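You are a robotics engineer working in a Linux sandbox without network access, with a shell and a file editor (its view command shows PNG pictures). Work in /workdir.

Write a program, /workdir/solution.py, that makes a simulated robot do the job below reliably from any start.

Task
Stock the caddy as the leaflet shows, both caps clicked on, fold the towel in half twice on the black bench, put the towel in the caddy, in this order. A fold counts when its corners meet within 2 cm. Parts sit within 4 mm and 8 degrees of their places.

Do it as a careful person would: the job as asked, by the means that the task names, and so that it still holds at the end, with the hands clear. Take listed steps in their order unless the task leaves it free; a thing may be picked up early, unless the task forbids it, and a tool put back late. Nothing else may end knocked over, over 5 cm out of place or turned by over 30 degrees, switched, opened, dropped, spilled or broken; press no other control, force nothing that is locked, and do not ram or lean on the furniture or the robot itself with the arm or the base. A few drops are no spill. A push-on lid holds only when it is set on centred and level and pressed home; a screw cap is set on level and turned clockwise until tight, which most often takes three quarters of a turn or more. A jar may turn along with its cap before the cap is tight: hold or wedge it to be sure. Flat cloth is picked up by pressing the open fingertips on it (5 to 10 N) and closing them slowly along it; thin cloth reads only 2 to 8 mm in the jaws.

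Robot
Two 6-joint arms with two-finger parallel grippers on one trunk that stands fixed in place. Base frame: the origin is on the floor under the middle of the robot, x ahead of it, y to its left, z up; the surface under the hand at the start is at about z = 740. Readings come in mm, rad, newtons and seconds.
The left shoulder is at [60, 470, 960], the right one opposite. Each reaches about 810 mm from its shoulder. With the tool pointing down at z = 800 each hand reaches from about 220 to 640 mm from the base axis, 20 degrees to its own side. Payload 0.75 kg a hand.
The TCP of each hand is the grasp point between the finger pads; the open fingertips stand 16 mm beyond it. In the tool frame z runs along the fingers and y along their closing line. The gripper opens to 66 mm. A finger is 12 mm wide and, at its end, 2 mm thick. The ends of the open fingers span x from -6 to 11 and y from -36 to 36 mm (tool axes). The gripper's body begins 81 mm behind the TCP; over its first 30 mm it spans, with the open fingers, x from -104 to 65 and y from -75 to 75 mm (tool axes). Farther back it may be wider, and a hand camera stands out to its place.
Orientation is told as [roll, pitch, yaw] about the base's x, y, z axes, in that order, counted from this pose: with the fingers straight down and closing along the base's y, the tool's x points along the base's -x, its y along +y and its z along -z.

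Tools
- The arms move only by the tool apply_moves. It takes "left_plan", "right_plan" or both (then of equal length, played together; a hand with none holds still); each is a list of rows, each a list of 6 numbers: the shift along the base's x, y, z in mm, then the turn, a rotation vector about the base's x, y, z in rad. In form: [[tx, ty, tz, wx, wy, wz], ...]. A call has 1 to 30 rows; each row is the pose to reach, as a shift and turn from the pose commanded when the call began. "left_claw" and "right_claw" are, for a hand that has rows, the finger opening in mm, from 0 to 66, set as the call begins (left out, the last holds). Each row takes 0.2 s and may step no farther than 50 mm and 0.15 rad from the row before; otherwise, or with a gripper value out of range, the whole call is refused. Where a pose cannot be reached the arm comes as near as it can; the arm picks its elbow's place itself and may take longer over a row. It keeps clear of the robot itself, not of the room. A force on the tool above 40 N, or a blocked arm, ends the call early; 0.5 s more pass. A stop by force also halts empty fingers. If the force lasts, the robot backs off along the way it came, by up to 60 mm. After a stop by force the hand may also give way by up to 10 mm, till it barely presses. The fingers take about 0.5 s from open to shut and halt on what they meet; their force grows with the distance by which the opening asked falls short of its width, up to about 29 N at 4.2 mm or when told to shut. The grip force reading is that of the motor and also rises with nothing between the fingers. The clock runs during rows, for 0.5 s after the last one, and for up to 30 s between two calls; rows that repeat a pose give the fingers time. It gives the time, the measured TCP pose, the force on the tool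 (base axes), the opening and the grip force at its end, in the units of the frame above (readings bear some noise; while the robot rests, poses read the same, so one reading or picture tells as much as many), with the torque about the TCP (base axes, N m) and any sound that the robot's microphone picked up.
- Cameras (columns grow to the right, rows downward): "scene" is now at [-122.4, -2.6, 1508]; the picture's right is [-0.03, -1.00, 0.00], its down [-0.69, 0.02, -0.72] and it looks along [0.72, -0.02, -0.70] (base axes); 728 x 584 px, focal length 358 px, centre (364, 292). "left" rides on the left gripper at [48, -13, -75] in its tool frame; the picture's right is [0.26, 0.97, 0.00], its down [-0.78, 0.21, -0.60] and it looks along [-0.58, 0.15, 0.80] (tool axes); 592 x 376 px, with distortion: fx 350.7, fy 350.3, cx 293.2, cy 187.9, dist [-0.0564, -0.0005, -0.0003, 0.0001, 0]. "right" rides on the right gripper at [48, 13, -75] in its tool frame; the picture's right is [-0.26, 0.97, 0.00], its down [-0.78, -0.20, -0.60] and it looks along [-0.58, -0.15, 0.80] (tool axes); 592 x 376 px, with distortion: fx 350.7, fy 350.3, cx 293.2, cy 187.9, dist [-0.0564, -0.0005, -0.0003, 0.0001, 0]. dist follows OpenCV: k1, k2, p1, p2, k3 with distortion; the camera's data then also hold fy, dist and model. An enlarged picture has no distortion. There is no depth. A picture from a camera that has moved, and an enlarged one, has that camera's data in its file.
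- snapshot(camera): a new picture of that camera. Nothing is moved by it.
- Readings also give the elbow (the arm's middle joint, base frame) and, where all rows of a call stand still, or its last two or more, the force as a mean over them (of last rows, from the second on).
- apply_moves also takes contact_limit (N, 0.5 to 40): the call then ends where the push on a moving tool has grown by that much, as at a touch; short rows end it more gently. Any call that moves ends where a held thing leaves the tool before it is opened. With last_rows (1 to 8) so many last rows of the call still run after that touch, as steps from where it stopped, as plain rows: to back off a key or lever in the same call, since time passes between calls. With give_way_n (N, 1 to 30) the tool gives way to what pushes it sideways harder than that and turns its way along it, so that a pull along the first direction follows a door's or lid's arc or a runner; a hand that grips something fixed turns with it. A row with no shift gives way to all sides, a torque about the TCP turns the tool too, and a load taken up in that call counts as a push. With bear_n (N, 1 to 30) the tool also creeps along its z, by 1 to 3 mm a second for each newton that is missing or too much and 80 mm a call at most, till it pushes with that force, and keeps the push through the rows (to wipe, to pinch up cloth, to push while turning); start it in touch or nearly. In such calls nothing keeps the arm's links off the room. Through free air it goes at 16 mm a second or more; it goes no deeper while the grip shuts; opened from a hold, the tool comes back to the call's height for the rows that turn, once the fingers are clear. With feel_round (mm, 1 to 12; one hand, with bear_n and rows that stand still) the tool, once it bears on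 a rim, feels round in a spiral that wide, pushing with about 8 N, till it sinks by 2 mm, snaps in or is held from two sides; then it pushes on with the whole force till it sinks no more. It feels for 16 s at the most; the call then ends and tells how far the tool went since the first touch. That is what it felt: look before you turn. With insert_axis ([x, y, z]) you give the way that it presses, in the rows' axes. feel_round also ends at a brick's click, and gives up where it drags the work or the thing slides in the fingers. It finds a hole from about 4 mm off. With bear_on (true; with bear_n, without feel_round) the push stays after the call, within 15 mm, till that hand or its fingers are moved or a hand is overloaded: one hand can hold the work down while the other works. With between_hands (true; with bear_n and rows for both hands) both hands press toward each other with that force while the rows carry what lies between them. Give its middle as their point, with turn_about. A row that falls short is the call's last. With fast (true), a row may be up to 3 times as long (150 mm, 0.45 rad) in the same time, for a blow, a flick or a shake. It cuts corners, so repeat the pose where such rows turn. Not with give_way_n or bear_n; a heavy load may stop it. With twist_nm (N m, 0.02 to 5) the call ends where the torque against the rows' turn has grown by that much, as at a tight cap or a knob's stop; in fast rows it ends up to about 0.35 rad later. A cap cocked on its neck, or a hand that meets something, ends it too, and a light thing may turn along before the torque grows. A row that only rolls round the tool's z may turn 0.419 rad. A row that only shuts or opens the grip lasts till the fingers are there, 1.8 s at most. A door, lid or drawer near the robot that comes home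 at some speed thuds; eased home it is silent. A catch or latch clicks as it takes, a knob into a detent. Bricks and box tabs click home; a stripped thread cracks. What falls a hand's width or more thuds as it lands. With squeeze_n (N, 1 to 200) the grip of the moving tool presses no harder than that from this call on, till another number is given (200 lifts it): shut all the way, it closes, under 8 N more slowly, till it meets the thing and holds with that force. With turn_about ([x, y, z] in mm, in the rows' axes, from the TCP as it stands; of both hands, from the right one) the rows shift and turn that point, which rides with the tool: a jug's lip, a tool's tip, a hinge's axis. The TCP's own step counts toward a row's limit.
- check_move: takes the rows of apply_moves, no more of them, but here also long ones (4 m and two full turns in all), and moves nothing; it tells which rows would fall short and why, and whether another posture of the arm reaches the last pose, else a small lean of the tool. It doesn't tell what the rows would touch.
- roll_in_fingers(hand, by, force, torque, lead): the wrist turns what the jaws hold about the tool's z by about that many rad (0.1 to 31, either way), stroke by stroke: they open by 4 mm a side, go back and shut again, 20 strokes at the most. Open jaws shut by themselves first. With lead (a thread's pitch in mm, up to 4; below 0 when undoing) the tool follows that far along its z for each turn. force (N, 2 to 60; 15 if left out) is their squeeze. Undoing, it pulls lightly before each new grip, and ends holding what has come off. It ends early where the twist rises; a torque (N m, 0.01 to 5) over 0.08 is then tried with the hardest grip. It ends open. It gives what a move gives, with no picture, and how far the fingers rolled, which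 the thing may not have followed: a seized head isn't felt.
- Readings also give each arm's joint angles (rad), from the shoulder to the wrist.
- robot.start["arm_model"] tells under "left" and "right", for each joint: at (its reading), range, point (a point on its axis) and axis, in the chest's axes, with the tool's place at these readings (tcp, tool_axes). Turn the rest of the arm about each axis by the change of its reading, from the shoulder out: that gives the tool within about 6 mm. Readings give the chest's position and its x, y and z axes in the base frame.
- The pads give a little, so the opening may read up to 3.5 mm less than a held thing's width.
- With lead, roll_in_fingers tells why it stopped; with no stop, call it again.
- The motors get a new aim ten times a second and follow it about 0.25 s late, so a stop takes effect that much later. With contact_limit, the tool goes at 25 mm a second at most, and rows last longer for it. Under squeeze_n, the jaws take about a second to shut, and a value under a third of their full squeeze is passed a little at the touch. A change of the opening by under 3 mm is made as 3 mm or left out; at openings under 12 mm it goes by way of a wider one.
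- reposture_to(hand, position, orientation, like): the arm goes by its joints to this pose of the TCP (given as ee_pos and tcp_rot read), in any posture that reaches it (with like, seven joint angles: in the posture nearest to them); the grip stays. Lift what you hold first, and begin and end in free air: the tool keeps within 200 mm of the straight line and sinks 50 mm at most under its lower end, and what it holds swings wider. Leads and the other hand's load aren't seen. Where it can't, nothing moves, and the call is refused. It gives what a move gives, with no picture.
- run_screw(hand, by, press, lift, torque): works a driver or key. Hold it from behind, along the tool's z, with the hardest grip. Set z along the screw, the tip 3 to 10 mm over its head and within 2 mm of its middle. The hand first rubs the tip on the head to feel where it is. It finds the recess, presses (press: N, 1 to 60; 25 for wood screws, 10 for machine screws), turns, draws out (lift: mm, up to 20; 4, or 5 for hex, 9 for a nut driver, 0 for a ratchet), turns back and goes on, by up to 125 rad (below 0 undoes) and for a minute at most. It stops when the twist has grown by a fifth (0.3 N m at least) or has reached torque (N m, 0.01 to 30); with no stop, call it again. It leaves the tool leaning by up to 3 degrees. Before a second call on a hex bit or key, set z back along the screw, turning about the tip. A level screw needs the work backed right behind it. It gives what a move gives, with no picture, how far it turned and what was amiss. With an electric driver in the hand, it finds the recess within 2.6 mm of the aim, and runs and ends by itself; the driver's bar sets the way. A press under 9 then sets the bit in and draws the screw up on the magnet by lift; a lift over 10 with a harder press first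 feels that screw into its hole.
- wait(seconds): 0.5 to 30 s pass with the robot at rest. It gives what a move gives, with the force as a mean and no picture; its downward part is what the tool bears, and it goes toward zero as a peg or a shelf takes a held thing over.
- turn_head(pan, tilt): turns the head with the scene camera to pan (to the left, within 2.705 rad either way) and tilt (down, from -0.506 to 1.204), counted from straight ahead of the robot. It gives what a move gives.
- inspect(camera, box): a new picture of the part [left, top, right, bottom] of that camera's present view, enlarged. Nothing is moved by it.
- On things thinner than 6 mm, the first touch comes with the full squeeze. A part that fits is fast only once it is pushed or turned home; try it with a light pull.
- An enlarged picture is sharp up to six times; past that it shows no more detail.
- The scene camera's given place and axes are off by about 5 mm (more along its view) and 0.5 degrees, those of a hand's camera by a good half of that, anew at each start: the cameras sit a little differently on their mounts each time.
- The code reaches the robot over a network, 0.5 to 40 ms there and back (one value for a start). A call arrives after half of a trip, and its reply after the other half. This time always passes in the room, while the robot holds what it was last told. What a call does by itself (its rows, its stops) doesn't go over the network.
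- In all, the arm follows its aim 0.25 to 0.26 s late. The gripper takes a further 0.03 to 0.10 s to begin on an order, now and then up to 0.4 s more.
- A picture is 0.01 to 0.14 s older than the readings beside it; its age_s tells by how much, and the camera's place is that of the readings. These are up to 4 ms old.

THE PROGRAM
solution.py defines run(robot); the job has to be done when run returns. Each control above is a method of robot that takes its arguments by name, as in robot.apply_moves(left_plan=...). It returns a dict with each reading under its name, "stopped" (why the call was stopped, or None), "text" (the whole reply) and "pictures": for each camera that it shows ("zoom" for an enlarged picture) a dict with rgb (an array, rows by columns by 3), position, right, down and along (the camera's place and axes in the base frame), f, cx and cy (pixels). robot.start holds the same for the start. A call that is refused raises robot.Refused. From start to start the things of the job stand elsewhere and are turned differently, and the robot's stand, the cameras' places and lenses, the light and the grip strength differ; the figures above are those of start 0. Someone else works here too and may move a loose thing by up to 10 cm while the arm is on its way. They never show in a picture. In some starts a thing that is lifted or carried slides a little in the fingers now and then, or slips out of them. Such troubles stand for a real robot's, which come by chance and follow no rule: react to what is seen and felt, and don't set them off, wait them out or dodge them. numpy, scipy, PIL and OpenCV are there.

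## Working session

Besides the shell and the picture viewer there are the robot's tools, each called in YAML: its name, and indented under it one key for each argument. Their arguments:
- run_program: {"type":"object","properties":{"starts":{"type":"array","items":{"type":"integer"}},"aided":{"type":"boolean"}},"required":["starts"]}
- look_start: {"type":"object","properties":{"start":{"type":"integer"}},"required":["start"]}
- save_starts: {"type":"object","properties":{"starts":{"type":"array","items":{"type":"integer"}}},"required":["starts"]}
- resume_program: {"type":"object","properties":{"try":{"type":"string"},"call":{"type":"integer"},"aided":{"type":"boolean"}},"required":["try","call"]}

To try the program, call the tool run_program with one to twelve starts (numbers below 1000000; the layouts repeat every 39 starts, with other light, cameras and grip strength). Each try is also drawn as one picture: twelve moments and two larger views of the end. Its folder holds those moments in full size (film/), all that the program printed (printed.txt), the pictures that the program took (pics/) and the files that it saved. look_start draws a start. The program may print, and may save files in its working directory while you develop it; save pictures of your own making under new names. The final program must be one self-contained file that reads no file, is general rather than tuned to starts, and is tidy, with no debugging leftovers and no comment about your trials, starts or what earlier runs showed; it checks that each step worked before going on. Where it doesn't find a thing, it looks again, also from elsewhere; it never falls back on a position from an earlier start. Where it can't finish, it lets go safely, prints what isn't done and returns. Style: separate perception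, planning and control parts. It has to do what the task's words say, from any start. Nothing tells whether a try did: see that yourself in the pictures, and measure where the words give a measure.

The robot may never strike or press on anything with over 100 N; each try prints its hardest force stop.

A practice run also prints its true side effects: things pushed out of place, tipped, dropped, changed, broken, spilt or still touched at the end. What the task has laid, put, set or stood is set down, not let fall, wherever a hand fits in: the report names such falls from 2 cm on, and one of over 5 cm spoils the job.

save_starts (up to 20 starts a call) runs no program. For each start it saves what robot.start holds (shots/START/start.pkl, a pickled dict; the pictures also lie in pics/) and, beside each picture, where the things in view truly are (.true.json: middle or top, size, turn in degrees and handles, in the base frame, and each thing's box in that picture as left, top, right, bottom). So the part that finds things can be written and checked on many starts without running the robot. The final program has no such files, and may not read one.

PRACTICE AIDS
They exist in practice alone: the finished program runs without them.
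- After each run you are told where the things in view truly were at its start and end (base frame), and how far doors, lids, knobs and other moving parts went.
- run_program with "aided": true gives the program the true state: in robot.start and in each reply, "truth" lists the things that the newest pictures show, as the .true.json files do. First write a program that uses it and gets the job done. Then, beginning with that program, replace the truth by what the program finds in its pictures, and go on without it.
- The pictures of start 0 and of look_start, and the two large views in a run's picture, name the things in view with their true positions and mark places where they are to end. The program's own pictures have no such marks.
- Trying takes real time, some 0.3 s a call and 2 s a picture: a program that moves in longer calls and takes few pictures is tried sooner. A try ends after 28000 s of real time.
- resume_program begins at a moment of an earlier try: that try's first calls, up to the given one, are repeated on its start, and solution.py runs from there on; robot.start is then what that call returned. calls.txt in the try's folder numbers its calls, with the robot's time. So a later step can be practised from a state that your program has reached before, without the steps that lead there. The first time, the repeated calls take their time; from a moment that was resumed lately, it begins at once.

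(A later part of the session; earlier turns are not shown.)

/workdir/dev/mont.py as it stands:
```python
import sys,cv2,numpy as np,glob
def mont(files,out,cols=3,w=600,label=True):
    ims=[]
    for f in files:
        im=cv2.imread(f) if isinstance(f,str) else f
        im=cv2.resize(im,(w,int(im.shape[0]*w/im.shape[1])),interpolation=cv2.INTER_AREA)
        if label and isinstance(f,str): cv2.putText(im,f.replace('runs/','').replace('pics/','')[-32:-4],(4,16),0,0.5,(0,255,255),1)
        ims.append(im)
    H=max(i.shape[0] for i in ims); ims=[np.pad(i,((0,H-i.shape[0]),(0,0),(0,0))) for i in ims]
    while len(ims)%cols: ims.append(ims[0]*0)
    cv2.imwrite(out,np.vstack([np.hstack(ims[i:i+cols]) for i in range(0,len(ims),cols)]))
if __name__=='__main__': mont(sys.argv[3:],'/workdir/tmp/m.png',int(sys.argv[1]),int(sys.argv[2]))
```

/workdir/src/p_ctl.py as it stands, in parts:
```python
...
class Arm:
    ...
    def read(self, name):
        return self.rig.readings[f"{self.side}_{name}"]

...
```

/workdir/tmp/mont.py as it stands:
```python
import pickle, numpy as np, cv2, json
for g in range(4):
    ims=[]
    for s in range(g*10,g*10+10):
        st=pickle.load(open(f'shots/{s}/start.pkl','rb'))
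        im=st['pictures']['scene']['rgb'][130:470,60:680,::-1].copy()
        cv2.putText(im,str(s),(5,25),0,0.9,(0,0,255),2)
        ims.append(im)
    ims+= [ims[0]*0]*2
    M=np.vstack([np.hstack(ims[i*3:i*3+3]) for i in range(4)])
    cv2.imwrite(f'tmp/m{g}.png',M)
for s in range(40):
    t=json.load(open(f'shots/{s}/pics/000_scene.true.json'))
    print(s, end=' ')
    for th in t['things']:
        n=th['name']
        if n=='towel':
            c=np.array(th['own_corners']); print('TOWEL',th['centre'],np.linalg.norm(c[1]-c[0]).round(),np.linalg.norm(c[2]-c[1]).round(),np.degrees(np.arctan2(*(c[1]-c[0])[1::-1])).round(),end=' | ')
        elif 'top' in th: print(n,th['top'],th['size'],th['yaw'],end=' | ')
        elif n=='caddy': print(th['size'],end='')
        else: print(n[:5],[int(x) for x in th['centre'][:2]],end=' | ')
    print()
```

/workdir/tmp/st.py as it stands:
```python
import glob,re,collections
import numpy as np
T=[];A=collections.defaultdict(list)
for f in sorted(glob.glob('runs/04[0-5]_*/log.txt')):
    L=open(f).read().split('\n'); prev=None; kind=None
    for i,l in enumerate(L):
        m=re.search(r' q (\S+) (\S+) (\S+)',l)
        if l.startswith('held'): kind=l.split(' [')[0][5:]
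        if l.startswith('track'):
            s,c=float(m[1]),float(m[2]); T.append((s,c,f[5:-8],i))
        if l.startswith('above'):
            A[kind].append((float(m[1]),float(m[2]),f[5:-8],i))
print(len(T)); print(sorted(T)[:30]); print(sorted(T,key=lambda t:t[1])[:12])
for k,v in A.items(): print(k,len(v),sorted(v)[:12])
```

```bash
cd /workdir; cat src/e_things.py
```

```text
BENCH = 740.0
TOWEL_LENGTH, TOWEL_WIDTH, TOWEL_THICKNESS = 402.0, 297.0, 6.0
STAND_SHADOW = 232.0


class Kind:
    """A kind of part: its shape and colour, its width in the jaws, the fingertips' height on it,
    and the gap to leave under it when it is let go; slide is how far it can slide in the jaws."""

    def __init__(self, name, solid, tint, width, tips, gap):
        self.name, self.solid, self.tint = name, solid, tint
        self.width, self.tips, self.gap = width, tips, gap
        self.slide = solid.height - tips

    def likeness(self, view):
        if self.tint:
            return view.tint(*self.tint)
        return 2.2 * np.log(view.rgb.min(2) + 5)

    def mask(self, view):
        if self.tint:
            return view.tint(*self.tint) > 0.5
        return (view.saturation < 0.2) & (view.value > max(110.0, 1.5 * np.percentile(view.value, 30)))


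TAPE = Solid([rounded(26.5, 0, 19, 0, 0)], core=17.8)
BRUSH = Kind("brush", Solid([rounded(15.9, 38.2, 56, 5, 5), rounded(22, 16.4, 30.4, 0.3, 4.8)]), (20, 40, 0.28), 31, 36, 4)
RED_TAPE = Kind("red tape", TAPE, (-20, 22, 0.3), 53, 6, 6)
BLUE_TAPE = Kind("blue tape", TAPE, (205, 250, 0.3), 53, 6, 6)
BAG_ROLL = Kind("bag roll", Solid([rounded(15.7, 0, 60, 0, 0)], core=7.9), (64, 152, 0.22), 31, 32, 4)
CAP = Kind("cap", Solid([rounded(19, 0, 16.2, 0, 3.6)]), None, 37, 5.5, 8)


class Sighting:
    """A fitted pose, with how well the picture bears it out."""

    def __init__(self, kind, pose, contrast, agreeing, seen):
        self.kind, self.pose, self.contrast, self.seen = kind, pose, contrast, seen
        self.by_scene = True
        self.share = agreeing / max(seen, 1)
        self.quality = self.share * min(contrast, 1.0)
        self.sure = seen > 20 and (self.share > 0.6 and contrast > 0.45 or self.share > 0.72 and contrast > 0.15)

    @property
    def foot(self):
        return self.pose.origin

    @property
    def fallen(self):
        return self.pose.tilt > 0.3

    @property
    def rest(self):
        """The axes with which the part rests."""
        return self.pose.axes if self.fallen else np.eye(3)

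    def aligned(self, axis, pivot):
        """The foot that the part would have if it were turned about a pivot to point along an axis."""
        return self.pose.turned(turn_between(self.pose.axes[:, 2], axis), pivot).origin

    def reversed(self):
        """The same sighting, the part's top taken for its foot."""
        other = copy.copy(self)
        other.pose = self.pose @ Pose(self.kind.solid.height * UP, turn([np.pi, 0, 0]))
        return other

    @property
    def on_bench(self):
        return self.foot[2] < BENCH + 3


def fit_part(view, kind, guess, spans, slack):
    """Look for a part around a guess; slack is for its tilt, its place and its height."""
    solid, likeness, (tilt, aside, height) = kind.solid, kind.likeness(view), slack

    def searched(pose, within):
        return search_pose(view, solid.edges(pose.inverse()(view.eye)), pose, within, 2.0, likeness)[0]

    def fitted(rough):
        widths = np.geomspace(max(5.0, 3.2 * view.scale(rough(solid.middle))), 3, 5).tolist() + [3]
        pose, agreeing, seen = fit_pose(view, solid.edges, rough, solid.middle, widths,
                                        [tilt] * 3 + [aside, aside, height], likeness)
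        contrast = contrasts(view, solid.edges(pose.inverse()(view.eye)), pose, np.zeros((1, 3)), likeness, 1.5)[0]
        return Sighting(kind, pose, float(contrast), agreeing, seen)

    def merit(sighting):
        return sighting.sure, sighting.share + 0.15 * sighting.contrast

    best = max(fitted(guess), fitted(searched(guess, spans)), key=merit)
    if best.share < 0.85 and tilt > 0.03:
        middle = best.pose(solid.middle)
        tilted = [Pose(middle - axes @ solid.middle, axes)
                  for axes in (turn(0.1 * along(angle)) @ guess.axes for angle in np.arange(6) * np.pi / 3)]
        others = [fitted(searched(pose, (8, 8, 6))) for pose in tilted]
        best = max([best] + [other for other in others if other.share > best.share + 0.08], key=merit)
    return best


def fit_fallen(view, kind, middle, rests):
    """Look for a part that has fallen over near a point; each rest is a tilt and its middle's height then."""
    solid, likeness, tried = kind.solid, kind.likeness(view), []
    for tilt, height in rests:
        centre = view.at_level(view.project(middle), height)
        for angle in np.radians(np.arange(0, 360, 8)):
            axes = turn(tilt * np.cross(UP, along(angle)))
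            guess = Pose(centre - axes @ solid.middle, axes)
            tried.append(search_pose(view, solid.edges(guess.inverse()(view.eye)), guess, (20, 20, 0), 2.0, likeness))
    tried.sort(key=lambda found: -found[1])
    return max((fit_part(view, kind, pose, (2, 2, 0), (0.03, 6, 0.5)) for pose, _ in tried[:8]),
               key=lambda sighting: sighting.quality)


def hide_part(view, kind, pose):
    for hull in kind.solid.hulls(pose.inverse()(view.eye)):
        pixels = np.int32(view.project(pose(hull)))
        cv2.fillPoly(view.hidden, [pixels], 1.0)
        cv2.polylines(view.hidden, [pixels], True, 1.0, 11)


def patches(view, kind):
    """Middles of the patches that have about this kind's colour and size."""
    size = 2 * kind.solid.radius * max(kind.solid.height, kind.solid.radius)
    mask = cv2.morphologyEx(np.uint8(kind.mask(view) & (view.hidden == 0)), cv2.MORPH_OPEN, np.ones((3, 3), np.uint8))
    _, _, stats, centres = cv2.connectedComponentsWithStats(mask)
    middles = view.at_level(centres[1:] + 0.5, BENCH + 0.6 * kind.solid.height)
    return [middle for middle, area in zip(middles, stats[1:, cv2.CC_STAT_AREA])
            if 0.12 * size < area / view.scale(middle) ** 2 < 4 * size]


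def find_parts(view, kind, ground):
    """Standing parts of one kind, the best seen first; ground(point) is the height there, or None."""
    solid, found = kind.solid, []
    for middle in patches(view, kind):
        level = ground(middle)
        if level is not None:
            guess = Pose(at_height(view.at_level(view.project(middle), level + 0.6 * solid.height), level))
            sighting = fit_part(view, kind, guess, (26, 26, 0), (0.01, 8, 0.3))
            if sighting.share > 0.4 and sighting.contrast > 0.25:
                found.append(sighting)
    found.sort(key=lambda sighting: -sighting.quality)
    return [a for i, a in enumerate(found) if all(norm(a.foot - b.foot) > 2 * solid.radius - 8 for b in found[:i])]


def largest_outline(mask):
    """The pixels round a mask's largest patch, or None."""
    mask = cv2.morphologyEx(np.uint8(mask), cv2.MORPH_OPEN, np.ones((3, 3), np.uint8))
    contours = cv2.findContours(mask, cv2.RETR_EXTERNAL, cv2.CHAIN_APPROX_NONE)[0]
    best = max(contours, key=cv2.contourArea, default=None)
    return None if best is None or cv2.contourArea(best) < 400 else best[:, 0] + 0.5


def enclosing_box(points):
    """Middle, lengthwise direction, length and width of the smallest level box round these points."""
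    a, b, c, _ = np.c_[cv2.boxPoints(cv2.minAreaRect(np.float32(points[:, :2]))), np.zeros(4)]
    short, long = sorted([b - a, c - b], key=norm)
    return at_height((a + c) / 2, BENCH), unit(long), norm(long), norm(short)


# The caddy's frame has its origin on the bench under the middle of the tray, and x toward the pegs.
RIM, TRAY_FLOOR = 30.0, 4.0
TRAY_HALF = vec(117, 100)
WELL, THICK_PEG, THIN_PEG = vec(162.4, 72, RIM), vec(162.4, -4, RIM), vec(162.4, -74.6, RIM)
STUD = Solid([[(3.6, 0), (3.6, 7), (2.6, 8)]])
PEGS = [(Solid([[(15, 0), (15, 38.5), (13.5, 40)]]), THICK_PEG), (STUD, at_height(THICK_PEG, 70)),
        (Solid([[(5.7, 0), (5.7, 60.5), (4.7, 61.5)]]), THIN_PEG), (STUD, at_height(THIN_PEG, 91.5))]
RIM_LINES = [((-125, -105.9), (116, -105.9)), ((125, -108), (200.5, -108)), ((200.5, -108), (200.5, 108)),
             ((200.5, 108), (125, 108)), ((116, 105.9), (-125, 105.9)), ((-125, 105.9), (-125, -105.9)),
             ((122.1, -100), (122.1, 100))]
RIM_EDGES = np.vstack([edge_line((*a, RIM), (*b, RIM), 3.5)[1:-1] for a, b in RIM_LINES] + [edge_ring(WELL, 23.5, 40)])


class Seat:
    """A part's place in the caddy; top is the height of the rim or stud that it goes over.

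    The hand aims short of the place by so much, since its camera, looking ahead, underrates the way.
    """

    def __init__(self, name, kind, place, height, top, short=0.0):
        self.name, self.kind, self.foot, self.top = name, kind, at_height(place, height), top
        self.aim = self.foot - [short, 0, 0]


LEAFLET = [Seat("the brush in the well", BRUSH, WELL, 12, RIM),
           Seat("the red tape on the thick peg", RED_TAPE, THICK_PEG, 30, 78),
           Seat("the blue tape on the thick peg", BLUE_TAPE, THICK_PEG, 49, 78),
           Seat("the bag roll on the thin peg", BAG_ROLL, THIN_PEG, 30, 99.5, 1.5),
           Seat("a cap on the thin peg", CAP, THIN_PEG, 91.5, 99.5, 2.3),
           Seat("a cap on the thick peg", CAP, THICK_PEG, 70, 78, 0.7)]


def caddy_edges(eye, filled):
    """The edges of the caddy and of the parts on its filled seats, as far as they are seen from the eye."""
    solids = PEGS + [(seat.kind.solid, seat.foot) for seat in filled]
    runs = [RIM_EDGES] + [solid.edges(eye - foot)[::3 if solid is STUD else 1] + np.r_[foot, 0, 0, 0]
                          for solid, foot in solids]
    owners = np.repeat(np.arange(-1, len(solids)), [len(run) for run in runs])
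    edges = np.vstack(runs)
    hidden = np.zeros(len(edges), bool)
    for i, (solid, foot) in enumerate(solids):
        under = (edges[:, 2] < foot[2] + solid.height - 0.5) & (owners != i)
        hidden[under] |= solid.covers(edges[under, :3] - foot, eye - foot, solid.hulls(eye - foot))
    return edges[~hidden]


def fit_caddy(view, filled, guess, pivot, span, slack):
    """Look for the caddy within span of a guess; slack is for its tilt, its turn, its place and its height."""
    edges = caddy_edges(guess.inverse()(view.eye), filled)
    edges = edges[view.shows(view.project(guess(edges[:, :3])), -60)]
    if len(edges) < 20:
        return Sighting(None, guess, 0.0, 0, 0)
    rough, contrast = search_pose(view, edges[::2], guess, (span, span, 0), 2.0, view.tones / 0.7)
    width = max(6.0, 4 * view.scale(guess(pivot)))
    tilt, yaw, aside, height = slack
    likeness = np.max([caddy_tint(view)] + [np.float32(2) * seat.kind.mask(view) for seat in filled], axis=0)
    pose, agreeing, seen = fit_pose(view, lambda eye: caddy_edges(eye, filled), rough, pivot,
                                    np.geomspace(width, 3, 6).tolist() + [2.5],
                                    [tilt, tilt, yaw, aside, aside, height], likeness)
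    return Sighting(None, pose, contrast, agreeing, seen)


def refit_caddy(view, filled, guess):
    """Find the caddy in a view whose camera may be turned by some degrees."""
    slack = (0.06, 0.06, 12, 8)
    poses = [fit_caddy(view, filled, guess.turned(turn(yaw * UP), view.eye), THICK_PEG, 36, slack).pose
             for yaw in np.linspace(-0.12, 0.12, 9)]
    return max((fit_caddy(view, filled, pose, THICK_PEG, 4, slack) for pose in poses), key=lambda found: found.share)


def caddy_tint(view):
    return view.tint(165, 203, 0.25)


def guess_caddy(view):
    """The caddy's rough pose, both ways round: where a box of its size covers most of its colour."""
    cells = np.stack(np.meshgrid(np.arange(100, 950, 6.0), np.arange(-700, 700, 6.0), BENCH + 0.7 * RIM), -1)[:, :, 0]
    pixels = view.project(cells)
    plan = view.sample(caddy_tint(view), pixels) * view.shows(pixels).astype(np.float32)
    x, y = np.meshgrid(*[np.arange(-216, 217, 6.0)] * 2)
    found = []
    for yaw in np.radians(np.arange(-90, 90, 3)):
        outside = np.maximum(np.abs(x * np.cos(yaw) + y * np.sin(yaw)) - 165, np.abs(y * np.cos(yaw) - x * np.sin(yaw)) - 110)
        box = np.float32((outside < 0) - 1.0 * ((outside > 6) & (outside < 24)))
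        scores = cv2.filter2D(plan, -1, box / (outside < 0).sum(), borderType=cv2.BORDER_CONSTANT)
        found.append((scores.max(), yaw, scores.argmax()))
    score, yaw, cell = max(found)
    middle = at_height(cells.reshape(-1, 3)[cell], BENCH)
    return [Pose(middle - 38 * along(way), turn(way * UP)) for way in (yaw, yaw + np.pi) if score > 0.2]


def towel_tint(view):
    return np.maximum(view.tint(39, 60, 0.45), view.tint(44, 66, 0.28, 190))


def hide_towel(view):
    view.hidden[cv2.dilate(np.uint8(towel_tint(view) > 0.5), np.ones((9, 9), np.uint8)) > 0] = 1.0


class Towel:
    """The outline of the towel, lying so many layers thick."""

    def __init__(self, view, layers=1, base=BENCH):
        pixels = largest_outline(towel_tint(view) > 0.5)
        if pixels is None:
            raise Failure("the towel is not to be seen")
        self.top = base + layers * TOWEL_THICKNESS
        outline = view.at_level(pixels, self.top)
        outward = np.cross(np.roll(outline, -6, 0) - np.roll(outline, 6, 0), UP)
        outward *= np.sign(((outline - outline.mean(0)) * outward).sum())
        facing = ((view.eye - outline) * outward).sum(1) > 0
        outline[facing] = view.at_level(pixels[facing], base + 1.5)
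        self.outline = outline * [1, 1, 0] + self.top * UP
        self.sighted = in_plain_sight(view, pixels)
        self.polygon = np.float32(self.outline[:, :2])
        self.area = cv2.contourArea(self.polygon)
        middle, lengthwise, self.length, self.width = enclosing_box(self.outline)
        self.middle = at_height(middle, self.top)
        self.left = max([lengthwise, -lengthwise, np.cross(UP, lengthwise), np.cross(lengthwise, UP)], key=lambda v: v[1])
        self.ahead = np.cross(self.left, UP)

    def corner(self, ahead, left):
        """The corner that lies farthest that way; each sign is 1 or -1."""
        return self.outline[np.argmax(self.outline @ (ahead * self.ahead + left * self.left))]

    def midway(self, a, b):
        """The point halfway along a short edge, from its near corner to its far one, and its direction there.

        Where the robot's stand hides the near corner, the way is measured from the far one.
        """
        first, last = (int(np.linalg.norm(self.outline - corner, axis=1).argmin()) for corner in (a, b))
        ring, count = np.roll(self.outline, -first, 0), (last - first) % len(self.outline)
        run = ring[:count + 1] if count < len(ring) / 2 else np.roll(ring, -1, 0)[count - 1:][::-1]
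        run = run[np.linspace(0, len(run) - 1, 9).astype(int)]
        marks = np.r_[0, np.cumsum(np.linalg.norm(np.diff(run, axis=0), axis=1))]
        whole = TOWEL_WIDTH if a[0] < STAND_SHADOW else marks[-1]
        before, middle, after = (vec(*(np.interp(share * whole, marks + whole - marks[-1], column) for column in run.T))
                                 for share in (0.25, 0.5, 0.75))
        return middle, unit(after - before)

    def depth(self, point):
        """How far inside the outline a point lies; below 0 outside."""
        return cv2.pointPolygonTest(self.polygon, (float(point[0]), float(point[1])), True)

    def edge(self, point, way, half_width=10.0, span=40.0):
        """Where the line that runs this way through a point near the edge crosses it."""
        offsets = self.outline - point
        near = self.sighted & (np.abs(offsets @ np.cross(UP, way)) < half_width) & (np.abs(offsets @ way) < span)
        if near.sum() < 4:
            raise Failure("the towel's edge is not where it should be")
        return at_height(point + np.median(offsets[near] @ way) * way, self.top)
```

```bash
cd /workdir; python3 - <<'P'
import glob,re,collections
rows=[]
for f in sorted(glob.glob('runs/0[4-7]*_start*/log.txt')):
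    t=open(f).read()
    for m in re.finditer(r"op ([\d.]+) R [^\n]*? op ([\d.]+) \{'squeeze_n': 6, 'bear_n': ([\d.]+)[^\n]*\n(?:[^\n]*\n){2}RES op ([\d.]+) ([\d.]+)",t):
        rows.append((f.split('/')[1],*map(float,m.groups())))
c=collections.Counter((r[0][:3],r[3]) for r in rows); print(sorted(c.items()))
for r in rows:
    if max(r[4:])>5.6 or min(r[4:])<2: print(r)
P
```

```text
[(('043', 3.0), 28), (('043', 5.0), 56), (('043', 9.0), 40), (('043', 14.0), 25), (('044', 5.0), 11), (('044', 8.0), 1), (('045', 5.0), 11), (('048', 5.0), 1), (('049', 5.0), 11), (('054', 5.0), 1), (('062', 3.5), 12), (('063', 3.5), 12), (('064', 3.5), 12), (('065', 3.5), 6), (('066', 3.5), 6), (('068', 3.5), 2), (('070', 3.5), 11)]
('043_start1', 4.8, 7.8, 5.0, 3.6, 6.6)
('043_start101', 9.0, 6.7, 9.0, 4.8, 6.1)
('043_start101', 17.6, 8.3, 9.0, 6.7, 4.2)
('043_start101', 14.1, 13.1, 9.0, 5.8, 4.5)
('043_start140', 0.0, 4.8, 5.0, 0.0, 4.0)
('043_start140', 8.4, 6.3, 5.0, 4.2, 5.9)
('043_start140', 8.2, 6.7, 5.0, 4.2, 6.1)
('043_start140', 6.3, 7.4, 5.0, 5.7, 4.2)
('043_start15', 14.3, 13.6, 14.0, 6.0, 4.1)
('043_start15', 14.5, 13.8, 14.0, 3.9, 5.8)
('043_start15', 15.6, 14.5, 14.0, 4.4, 6.0)
('043_start15', 14.3, 14.5, 14.0, 3.9, 6.2)
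('043_start15', 12.4, 15.2, 14.0, 4.1, 5.8)
('043_start15', 10.6, 14.5, 14.0, 6.9, 6.2)
('043_start23', 10.1, 30.4, 9.0, 0.7, 4.5)
('043_start23', 17.5, 9.1, 9.0, 7.3, 4.5)
('043_start23', 6.6, 11.5, 9.0, 5.9, 4.5)
('043_start23', 5.9, 9.4, 9.0, 5.9, 4.9)
('043_start23', 6.6, 11.9, 9.0, 5.9, 4.2)
('043_start27', 14.1, 13.2, 14.0, 5.7, 4.0)
('043_start27', 13.0, 14.5, 14.0, 5.5, 5.9)
('043_start27', 15.3, 14.3, 14.0, 6.1, 4.2)
('043_start27', 14.1, 13.7, 14.0, 5.7, 3.8)
('043_start27', 14.5, 14.5, 14.0, 5.9, 3.8)
('043_start27', 15.1, 16.8, 14.0, 5.9, 4.0)
('043_start37', 6.2, 9.2, 5.0, 5.7, 4.6)
('043_start37', 11.4, 14.5, 5.0, 3.7, 6.6)
('043_start40', 7.0, 12.9, 9.0, 6.4, 4.2)
('043_start48', 6.7, 5.1, 3.0, 6.2, 4.0)
('043_start48', 5.1, 6.2, 3.0, 4.2, 5.8)
('043_start48', 10.1, 6.7, 3.0, 4.2, 6.2)
('043_start48', 5.1, 6.7, 3.0, 4.2, 6.2)
('043_start48', 9.9, 6.4, 3.0, 4.2, 6.1)
('043_start54', 14.5, 13.2, 9.0, 6.0, 4.0)
('043_start54', 12.4, 15.1, 9.0, 3.9, 5.8)
('043_start54', 14.1, 11.5, 9.0, 5.7, 4.0)
('043_start62', 5.7, 6.9, 3.0, 4.4, 6.3)
('043_start62', 6.7, 5.2, 3.0, 6.3, 4.2)
('043_start62', 5.2, 6.9, 3.0, 4.2, 6.5)
('043_start9', 5.7, 6.8, 5.0, 4.6, 6.5)
('044_start11', 9.4, 6.2, 5.0, 4.9, 5.8)
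('044_start19', 0.0, 8.0, 5.0, 0.0, 4.4)
('044_start19', 15.2, 13.6, 8.0, 6.4, 4.4)
('044_start20', 12.0, 6.3, 5.0, 4.8, 6.0)
('045_start30', 13.0, 6.0, 5.0, 10.8, 4.5)
('045_start34', 14.6, 6.8, 5.0, 10.8, 6.2)
('048_start30', 6.8, 13.8, 5.0, 6.5, 4.8)
('049_start1', 12.0, 6.0, 5.0, 8.7, 4.2)
('049_start15', 7.6, 6.2, 5.0, 4.4, 5.8)
('049_start62', 5.5, 6.3, 5.0, 4.4, 5.9)
('049_start9', 6.5, 10.3, 5.0, 6.1, 4.2)
('054_start1', 4.8, 14.7, 5.0, 3.6, 6.9)
('062_start533', 4.9, 6.5, 3.5, 3.8, 6.2)
('063_start1', 6.6, 7.8, 3.5, 6.3, 3.9)
('063_start23', 9.1, 5.9, 3.5, 6.6, 5.6)
('063_start27', 7.3, 6.9, 3.5, 4.2, 6.3)
('063_start48', 6.2, 6.2, 3.5, 6.1, 6.1)
('063_start66', 5.8, 12.1, 3.5, 5.8, 4.2)
('064_start1', 5.1, 6.3, 3.5, 3.9, 5.7)
('064_start15', 6.7, 5.1, 3.5, 6.2, 3.9)
('064_start23', 6.3, 5.2, 3.5, 5.9, 4.2)
('065_start87', 5.1, 6.1, 3.5, 4.2, 5.8)
('066_start27', 4.8, 6.1, 3.5, 3.8, 5.7)
('066_start37', 6.2, 9.7, 3.5, 5.9, 4.2)
('070_start1002', 5.6, 5.9, 3.5, 5.5, 5.7)
('070_start1004', 6.7, 5.2, 3.5, 6.2, 4.3)
('070_start21', 14.0, 5.0, 3.5, 8.3, 4.0)
('070_start29', 6.7, 5.3, 3.5, 6.2, 4.2)
('070_start36', 5.8, 5.9, 3.5, 5.4, 5.8)
```

```bash
cd /workdir; cat dev/st.py; cat dev/sw.py; cat dev/pm.sh; cat src/x_k.py; for r in runs/070_*; do echo $r; grep -h "^RES [23W] \|^RES op" $r/log.txt | tr '\n' '|'; echo; done
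```

```text
import sys,re,glob,ast,numpy as np
rows=[]
for n in sys.argv[1:]:
    for r in sorted(glob.glob(f'/workdir/runs/{n}_*')):
        try: L=open(r+'/log.txt').read().split('\n')
        except: continue
        d={'r':r.split('/')[-1].replace('start',''),'v':''}
        for i,l in enumerate(L):
            if l.startswith('VARIANT'): d['v']=L[i+1][4:]
            m=re.match(r'RES (2|W|3) (\d+) (.*)',l)
            if m: d[m[1]]=np.array(ast.literal_eval(m[3])); d['s'+m[1]]=int(m[2])
            m=re.match(r'RES F1 (\[.*?\]) (\[.*?\])',l)
            if m: d['F1']=np.r_[ast.literal_eval(m[1]),ast.literal_eval(m[2])]
            m=re.match(r'RES op ([\d. ]+)',l)
            if m: d.setdefault('op',[]).extend(float(x) for x in m[1].split())
        if '3' in d and 'W' in d: rows.append(d)
f=lambda a:' '.join(f'{int(x):3d}' for x in np.ravel(a))
print('run      var    | F1 L   R        | F2 top    2nd     3rd    | W-2                     | 3-W                     | spreads')
for d in rows: print(f"{d['r']:8s} {d['v'][:7]:7s}| {f(d['F1'])} | {f(d['2'])} | {f(d['W']-d['2'])} | {f(d['3']-d['W'])} | {d['s2']} {d['sW']} {d['s3']}", *d['op'][-2:])
for k,g in (('F1',lambda d:d['F1']),('2',lambda d:d['2']),('W-2',lambda d:d['W']-d['2']),('3-W',lambda d:d['3']-d['W']),('3',lambda d:d['3'])):
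    A=np.array([np.ravel(g(d)) for d in rows]); print(k,'mean',A.mean(0).round(1),'sd',A.std(0).round(1))
import sys,re,glob,json,numpy as np
f=lambda a:' '.join(f'{int(x):3d}' for x in np.ravel(a))
R=[]; import os; a=float(os.environ.get("SW",np.pi)); ROT=np.array([[np.cos(a),-np.sin(a),0],[np.sin(a),np.cos(a),0],[0,0,1]]).round()
for n in sys.argv[1:]:
    for r in sorted(glob.glob(f'/workdir/runs/{n}_*')):
        try: L=open(r+'/log.txt').read().split('\n')
        except: continue
        o=[];v=''
        for i,l in enumerate(L):
            if l.startswith('VARIANT'): v=L[i+1][4:]
        for t in ('PICW','PICA','PICH','PICB','PIC3'):
            k=[l for l in L if l.startswith(t)]
            if not k: break
            j=json.load(open(glob.glob(f"{r}/p/{int(k[-1].split()[1]):03d}_*.json")[0]))
            T=[x for x in j['truth'] if x['name']=='towel']
            if not T: break
            H=np.array(T[0]['own_corners']); o.append(((H-H[1])@ROT)[[0,2,3],:2])
        else:
            op=[l for l in L if l.startswith('RES op')][-1][7:]
            pe=[l for l in L if l.startswith('pressed')][-1][8:]
            print(f"{r.split('/')[-1].replace('start',''):8s}{v[:14]:14s}",'W',f(o[0][:,1]),'|',' | '.join(f((b-a)[:,1]) for a,b in zip(o,o[1:])),'|| x',f([(b-a)[0,0] for a,b in zip(o,o[1:])]),'end',f(o[-1]),op,pe)
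            R.append([(b-a)[:,1] for a,b in zip(o,o[1:])])
R=np.array(R); print('mean',R.mean(0).round(1).tolist()); print('sd',R.std(0).round(1).tolist())
#!/bin/bash
# dev/pm.sh RUN TAG out [cols width] : montage of zooms logged with TAG, ordered by variant
cd /workdir
for d in runs/$1_*; do v=$(grep -m1 VARIANT $d/log.txt | awk '{printf "%02d",$2}'); for n in $(grep "^$2" $d/log.txt | awk '{printf "%03d\n",$2}'); do echo $v $(ls $d/p/${n}_*.png); done; done | sort -s -k1,1 | cut -d' ' -f2 > tmp/l
python3 dev/mont.py ${4:-4} ${5:-400} $(cat tmp/l); cp tmp/m.png tmp/$3.png
CL=[0]
def clear2(rig):
    L=rig.left; k=0
    rig.call('snapshot',camera='scene')
    for t in sorted([t for t in TRUTH if 'size' in t and 'centre' in t and t['name'] in NAMES.values()],key=lambda t:-t['size'][2]):
        c=np.array(t['centre'])
        if 270<c[0]<570 and c[1]<435:
            r=tool_axes(0); g=at_height(c,740+max(22,t['size'][2]-15)); h=vec(345+60*CL[0],515-0*CL[0],g[2]+1); k+=1; CL[0]+=1
            rig.follow({L:[(g+90*UP,r),(g,r)]},left_claw=66,speed=240); rig.claw([L],0,2)
            rig.follow({L:[(g+75*UP,r),(h+75*UP,r),(h,r)]},speed=240); rig.claw([L],66,1); rig.move(L,h+80*UP,speed=240)
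    return k
def run(robot):
    dev_variant()
    END_PINCH.least=STACK_PINCH.least=1.5
    job=Job(robot); rig,st,fo=job.rig,job.stocker,job.folder
    for a in rig.arms.values(): rig.anchor(a)
    for _ in range(4):
        if not clear2(rig): break
    job.prepare(); t=fo.see()[0]; C=dev_corners(); d=at_height(C.mean(0)-np.mean([t.corner(a,b) for a in(1,-1) for b in(1,-1)],0),0)
    for a in rig.arms.values(): a.offset.learn(t.middle,t.middle+d)
    T=truth('caddy','top')
    if T: st.arm.offset.learn(st.caddy.origin,at_height(T[0]['top'],740))
    steps=[("the towel's first fold", fo.advance, lambda: fo.folds >= 1, 1),("the towel's second fold", fo.advance, lambda: fo.folds >= 2, 1),("the towel in the caddy", fo.advance, lambda: fo.stowed, 1)][:P.get('n',3)]
    while steps and job.keep_at(*steps[0][1:]):
        dev_step(steps[0][0], job); steps.pop(0)
runs/070_start1001
RES op 5.2 4.2|RES op 6.4|RES 2 22 [[-3.0, -9.0], [6.0, -14.0], [3.0, -22.0]]|RES W 22 [[0.0, -6.0], [3.0, -14.0], [0.0, -22.0]]|RES op 8.8|RES 3 18 [[1.0, -9.0], [5.0, -11.0], [7.0, -17.0]]|
runs/070_start1002
RES op 5.5 5.7|RES op 6.2|RES 2 15 [[-8.0, -3.0], [0.0, -13.0], [-1.0, -15.0]]|RES W 15 [[-4.0, 2.0], [-3.0, -12.0], [-3.0, -13.0]]|RES op 8.7|RES 3 19 [[-0.0, 8.0], [2.0, -11.0], [4.0, -6.0]]|
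runs/070_start1004
RES op 6.2 4.3|RES op 6.4|RES 2 14 [[-3.0, -4.0], [5.0, -11.0], [3.0, -14.0]]|RES W 13 [[-1.0, 1.0], [2.0, -11.0], [1.0, -12.0]]|RES op 9.8|RES 3 14 [[1.0, -3.0], [5.0, -13.0], [4.0, -13.0]]|
runs/070_start12
RES op 4.3 4.1|RES op 6.2|RES 2 16 [[-7.0, -4.0], [-3.0, -12.0], [-5.0, -15.0]]|RES W 14 [[-4.0, -1.0], [-4.0, -11.0], [-5.0, -13.0]]|RES op 8.9|RES 3 16 [[-2.0, 6.0], [0.0, -10.0], [-1.0, -7.0]]|
runs/070_start21
RES op 8.3 4.0|
runs/070_start28
RES op 4.2 3.9|RES op 6.3|RES 2 16 [[-9.0, 5.0], [-4.0, -10.0], [-13.0, -7.0]]|RES W 17 [[-5.0, 7.0], [-5.0, -10.0], [-13.0, -5.0]]|RES op 9.0|RES 3 33 [[-2.0, 23.0], [-2.0, -10.0], [-10.0, 8.0]]|
runs/070_start29
RES op 6.2 4.2|RES op 10.2|RES 2 20 [[-9.0, 3.0], [3.0, -13.0], [4.0, -11.0]]|RES W 20 [[-0.0, 7.0], [2.0, -13.0], [6.0, -10.0]]|RES op 11.0|RES 3 14 [[-4.0, 8.0], [3.0, -4.0], [5.0, -1.0]]|
runs/070_start3
RES op 3.9 5.1|RES op 6.2|RES 2 12 [[-8.0, 0.0], [0.0, -9.0], [-3.0, -11.0]]|RES W 13 [[-3.0, 3.0], [-2.0, -9.0], [-3.0, -10.0]]|RES op 8.6|RES 3 14 [[-2.0, 4.0], [1.0, -10.0], [1.0, -6.0]]|
runs/070_start35

runs/070_start36
RES op 5.4 5.8|RES op 6.1|RES 2 16 [[-9.0, -2.0], [2.0, -13.0], [-1.0, -15.0]]|RES W 17 [[-5.0, 3.0], [0.0, -13.0], [-2.0, -14.0]]|RES op 11.0|RES 3 16 [[-2.0, -0.0], [3.0, -15.0], [3.0, -9.0]]|
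runs/070_start5
RES op 4.2 4.2|RES op 5.9|RES 2 14 [[9.0, 0.0], [4.0, -9.0], [5.0, -13.0]]|RES W 17 [[12.0, 2.0], [2.0, -9.0], [3.0, -12.0]]|RES op 12.9|RES 3 17 [[12.0, -5.0], [3.0, -11.0], [7.0, -16.0]]|
runs/070_start6
RES op 4.5 4.1|RES op 6.4|RES 2 13 [[-4.0, 1.0], [3.0, -10.0], [0.0, -11.0]]|RES W 15 [[-0.0, 4.0], [0.0, -11.0], [-1.0, -10.0]]|RES op 11.3|RES 3 11 [[-1.0, 6.0], [3.0, -4.0], [1.0, -4.0]]|
```

```bash
cd /workdir; python3 dev/st.py 062 065 066 068 070; dev/pm.sh 070 PIC3 a 4 400; dev/pm.sh 070 PICW b 4 400
```

```text
run      var    | F1 L   R        | F2 top    2nd     3rd    | W-2                     | 3-W                     | spreads
062_15          |  15 -18   2 -18 |  -6  12   2 -18  13  -8 |   7   2  -4   0  -1  -3 |   3   7   8   8   4  13 | 31 32 31 6.7 9.2
062_26          |   8 -15   7 -12 |   1  -6   7 -13   6 -19 |   2   2  -2  -1  -3  -1 |   3  -1   6   5   9   9 | 20 20 16 6.8 15.7
062_3           |   8 -10   5 -10 |  -5  -4   4 -10   2 -15 |   3   3  -2   0  -1   1 |   0  -4   2   2   4   1 | 15 14 14 6.2 9.4
062_30          |   7 -10   0 -10 |   0   1   0 -11   6 -12 |   5   3  -1   1  -1   0 |  -3   5   2   9   1   7 | 14 16 15 7.0 11.2
062_33          |   8 -14   3 -11 |  -4   1   3 -11   4 -13 |   4   4  -2   0  -1   0 |   8   8   8   0  10  13 | 16 18 24 6.5 10.3
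062_36          |  11 -14   5 -12 |   2  -5   5 -12   9 -17 |   2   1  -1  -1  -3  -2 |   6  11   3   2   7  14 | 19 20 18 7.2 9.8
062_506         |   7 -14   6 -13 |   0  -5   7 -13   6 -14 |   3   4  -3  -1  -1   1 |   1   1   3   2   3   5 | 15 15 14 6.2 8.9
062_524         |   7 -12   2 -11 |  -8   0   3 -11  -2 -12 |   5   5  -2   0   0   2 |   2   1   4   0   4   3 | 16 16 18 6.2 9.1
062_533         |   5 -14   5 -12 |   7  -4   6 -11  10 -16 |   2   0  -2  -1  -2  -1 |   3   9   2   4   5   9 | 19 19 15 6.5 8.9
062_537         |   7 -14  -1 -14 |  -6  -7  -1 -13   1 -19 |   4   4  -3   0  -2   1 |  -1  -6   4   3   4   4 | 19 18 14 6.5 8.8
062_563         |   8  -7   5  -5 |  -6   5   5  -6   2  -8 |   8   5  -1   0   0   1 | -10 -19  -5  -8  -5 -11 | 16 17 18 6.2 12.0
062_66          |   7 -11   4 -10 |  -3  -4   4 -11   1 -16 |   2   3  -2   0  -2   1 |   2   2   4   3   6   5 | 16 15 12 6.1 8.7
068_1001        |   8 -15   2 -15 |   1  -7   3 -14   6 -21 |   1   1  -2  -1  -2   0 |   3   3   3   5   6   6 | 22 21 18 6.4 10.7
068_1004        |   3 -10   0 -10 |  -9   1   0  -9  -4  -9 |   5   4  -2   0   1   2 |  -1   1   2   3   0   4 | 13 14 13 6.4 9.9
070_1001        |   8 -14   5 -14 |  -3  -9   6 -14   3 -22 |   3   3  -3   0  -3   0 |   1  -3   2   3   7   5 | 22 22 18 6.4 8.8
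070_1002        |   7 -14  -1 -12 |  -8  -3   0 -13  -1 -15 |   4   5  -3   1  -2   2 |   4   6   5   1   7   7 | 15 15 19 6.2 8.7
070_1004        |   9 -12   5 -11 |  -3  -4   5 -11   3 -14 |   2   5  -3   0  -2   2 |   2  -4   3  -2   3  -1 | 14 13 14 6.4 9.8
070_12          |   4 -12  -2 -11 |  -7  -4  -3 -12  -5 -15 |   3   3  -1   1   0   2 |   2   7   4   1   4   6 | 16 14 16 6.2 8.9
070_28          |  -1 -11  -4 -10 |  -9   5  -4 -10 -13  -7 |   4   2  -1   0   0   2 |   3  16   3   0   3  13 | 16 17 33 6.3 9.0
070_29          |   7 -14   2 -13 |  -9   3   3 -13   4 -11 |   9   4  -1   0   2   1 |  -4   1   1   9  -1   9 | 20 20 14 10.2 11.0
070_3           |   6 -10   1  -9 |  -8   0   0  -9  -3 -11 |   5   3  -2   0   0   1 |   1   1   3  -1   4   4 | 12 13 14 6.2 8.6
070_36          |   9 -13   2 -12 |  -9  -2   2 -13  -1 -15 |   4   5  -2   0  -1   1 |   3  -3   3  -2   5   5 | 16 17 16 6.1 11.0
070_5           |  -1 -10   4  -9 |   9   0   4  -9   5 -13 |   3   2  -2   0  -2   1 |   0  -7   1  -2   4  -4 | 14 17 17 5.9 12.9
070_6           |   7 -11   3 -10 |  -4   1   3 -10   0 -11 |   4   3  -3  -1  -1   1 |  -1   2   3   7   2   6 | 13 15 11 6.4 11.3
F1 mean [  6.8 -12.5   2.5 -11.4] sd [3.2 2.3 2.7 2.4]
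2 mean [ -3.6  -1.5   2.7 -11.5   2.2 -13.9] sd [4.9 4.6 2.9 2.3 5.4 3.9]
W-2 mean [ 3.9  3.2 -2.1 -0.1 -1.1  0.6] sd [1.9 1.4 0.8 0.6 1.2 1.3]
3-W mean [1.1 1.4 3.1 2.2 4.  5.5] sd [3.5 6.9 2.4 3.8 3.1 5.5]
3 mean [ 1.4  3.1  3.7 -9.5  5.  -7.8] sd [5.2 8.4 3.2 3.1 5.9 6.2]
```

View /workdir/tmp/a.png

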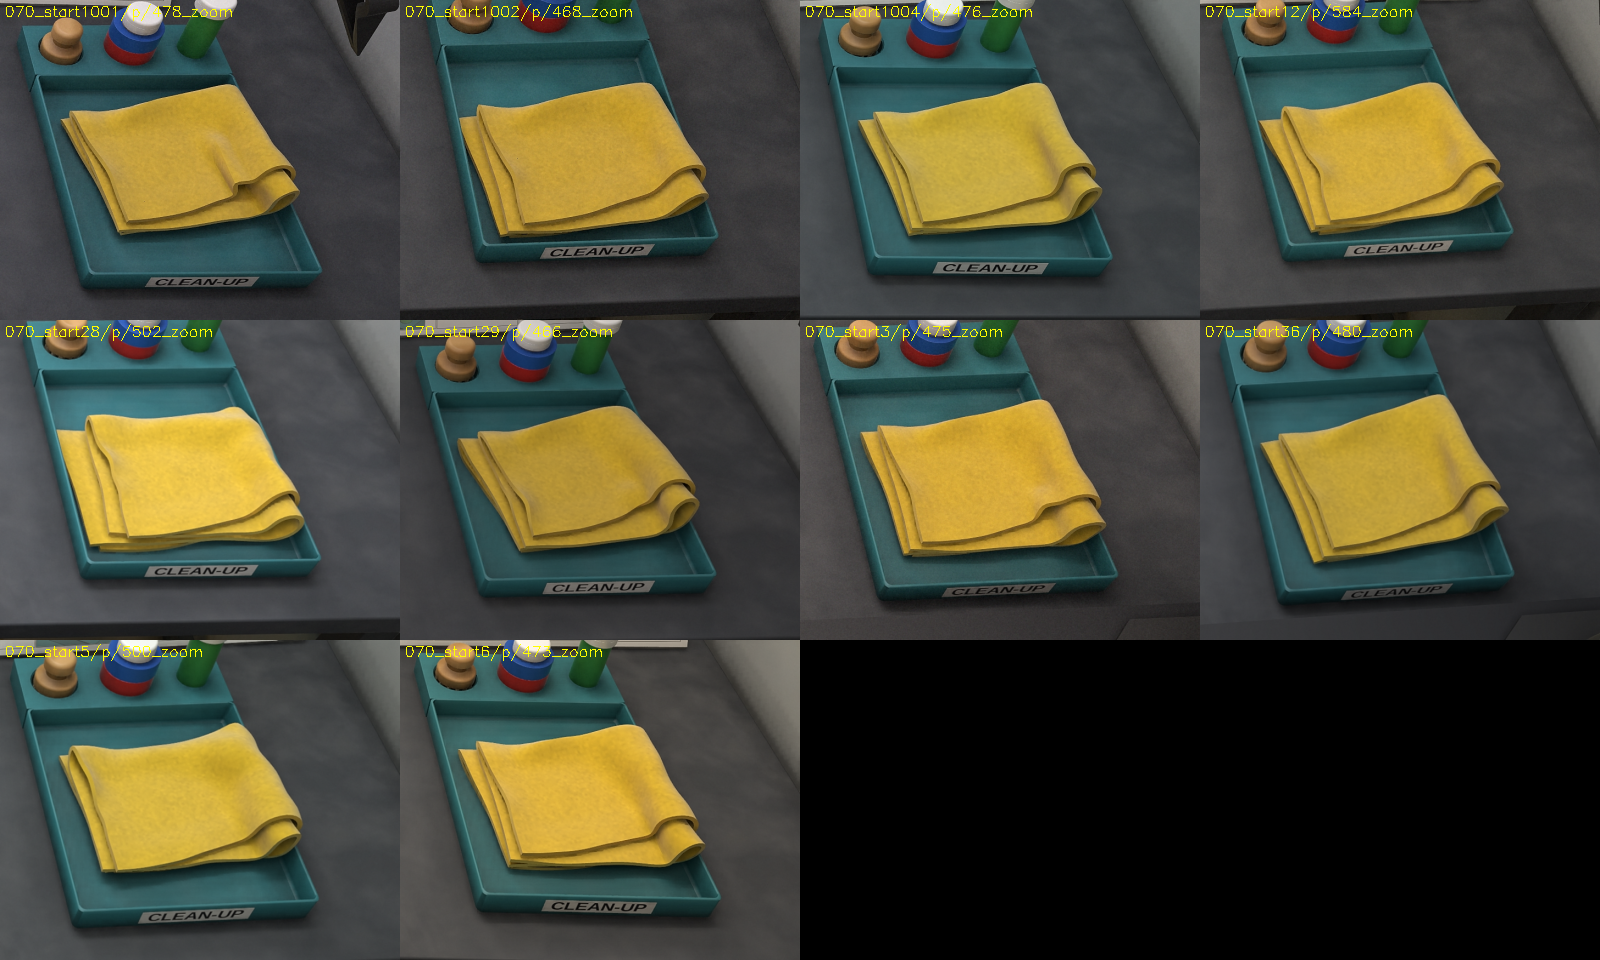

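```bash
cd /workdir; grep -l PICB runs/*/log.txt | cut -d/ -f2 | cut -c1-3 | uniq -c; python3 dev/sw.py 063 065 066 2>&1 | cut -c1-200; sed -n '/def stow/,/def advance/p' src/old_r_cloth_P.py
```

```text
     12 036
      9 037
      7 038
     11 044
     10 045
     10 049
     12 062
     12 063
     11 064
063_1   0.25           W  -9 -21  -6 |   0   0   0 | -12  -4  -2 |   2   1   1 |  -1   0   0 || x   0   5  -2   1 end   4 -20   0 -24   9  -7 8.7 [0.53, -0.59, -8.56]
063_15  -0.12          W   3  -8 -10 |   0   0   0 | -15  -5  -8 |   5   1   3 |  -1   0   0 || x   1   1   0   0 end   8  -8   3 -12  10 -15 14.7 [2.31, 2.7, -9.46]
063_23  0.12           W  13  -9   2 |   5   0   0 | -17  -6  -7 |   6   1   4 |  -1   0   0 || x   2  -8  -1   1 end -14   6   1 -14  -7  -1 9.4 [-0.31, -0.25, -9.56]
063_27  0.25           W  -2 -17 -10 |   8   0   1 |  -6  -1   3 |   4   0   2 |  -1   0   0 || x   3   1  -1   1 end   8   3   6 -18  10  -4 8.8 [-0.01, -0.54, -10.76]
063_37  0.25           W  -6 -21 -12 |   4   1   1 | -14  -4  -2 |   5   1   2 |   0   0   0 || x   1   1  -2   1 end   9 -11   1 -23  12 -11 8.8 [1.46, 0.83, -8.16]
063_40  -0.25          W  28  -1 -15 |  -1  -1   0 |  -9   4  -4 |   6   1   4 |   0   0  -1 || x   1  -4  -1   1 end  -4  24   5   3  -1 -16 8.8 [1.33, 0.66, -8.56]
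063_48  -0.12          W  12  -6  -7 |  -1  -1  -1 |  -4  10   6 |   5   1   2 |   0   0   0 || x   0  -2  -3   1 end  -6  12   2   4   1   0 11.5 [-0.53, -0.42, -10.86]
063_54  -0.25          W  16   2 -11 |   2   0   1 | -11  -3  -4 |   7   1   4 |   0   0  -1 || x   1  -3   1   0 end   4  14   0   0   5 -11 8.7 [-0.09, 0.18, -9.76]
063_62  0.12           W  -2 -12 -15 |   0   0  -1 |  -3   3   4 |   4   1   2 |  -1   0   0 || x  -1   4  -2   1 end   1  -2   4  -8   5 -10 14.9 [0.1, 1.54, -9.46]
063_66  0.12           W  -2 -16 -13 |   0   1   0 | -15  -6  -5 |   3   1   2 |  -1   0   0 || x   0   2   0   0 end   2 -15   3 -20   6 -16 8.8 [-0.67, -1.9, -10.96]
063_76  -0.25          W  13  -2 -15 |   3   0   0 |  -9   0   0 |   6   1   3 |   0   0   0 || x   0  -4   0   0 end  -7  13   2  -1  -4 -12 9.5 [0.44, -0.69, -7.86]
063_9   -0.12          W  12  -4 -17 |   3   1   2 | -10   2  -5 |   6   1   4 |   0   0   0 || x   0  -1  -1   0 end  -6  11   3   0  -4 -16 10.3 [0.76, -1.74, -10.86]
mean [[1.9, 0.1, 0.2], [-10.4, -0.8, -2.0], [4.9, 0.9, 2.8], [-0.5, 0.0, -0.2]]
sd [[2.7, 0.6, 0.8], [4.3, 4.7, 4.2], [1.4, 0.3, 1.0], [0.5, 0.0, 0.4]]
    def stow(self, stack):
        """Take the folded towel by its closed end and draw it over the rim into the tray."""
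        arm, way, tray = self.stocker.arm, STACK_PINCH, self.stocker.caddy_by_arm()
        outward, drawn = -stack.left, -tray.axes[:, 1]
        edge = stack.edge((stack.corner(1, -1) + stack.corner(-1, -1)) / 2 + (P["at"] - 75) * stack.ahead, outward)
        self.take_edge(arm, arm.offset(edge), outward, 4, way)
        position, axes = arm.pose()
        start = position + fingertip(axes)
        dev_zoom(self.rig, [start + [150, 250, -40], start - [150, 100, -50]]); dev_log("PICA", self.rig.calls)  # dev
        last = TRAY_HALF[1] - P["end"]

        def over(far, height, tilt):
            return (at_height(tray.origin + far * drawn + (P["at"] - 75) * tray.axes[:, 0], BENCH + height),
                    turn(np.radians(tilt) * np.cross(UP, drawn)) @ tool_axes(heading(tray.axes[:, 0])))

        cock = P["tilt"] if P["cock"] is None else P["cock"]
        rel = cock if P["rel"] is None else P["rel"]
        path = [(at_height(start + 40 * outward, BENCH + 45), axes), over(-170, P["high"], P["tilt"]), over(P["mid"], P["high"], P["tilt"]),
                over(last - 12, 42, cock), over(last, TRAY_FLOOR + P["release"], cock), over(last, TRAY_FLOOR + P["release"], rel)]
        self.guide({arm: path[:3]}, 110)
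        dev_zoom(self.rig, [tray.origin + [150, 300, 0], tray.origin - [150, 130, -150]]); dev_log("PICH", self.rig.calls)  # dev
        self.guide({arm: path[3:]}, 80)
        dev_zoom(self.rig, [tray.origin + [150, 300, 0], tray.origin - [150, 130, -150]]); dev_log("PICB", self.rig.calls)  # dev
        self.release(P["open"])

    def advance(self):
```

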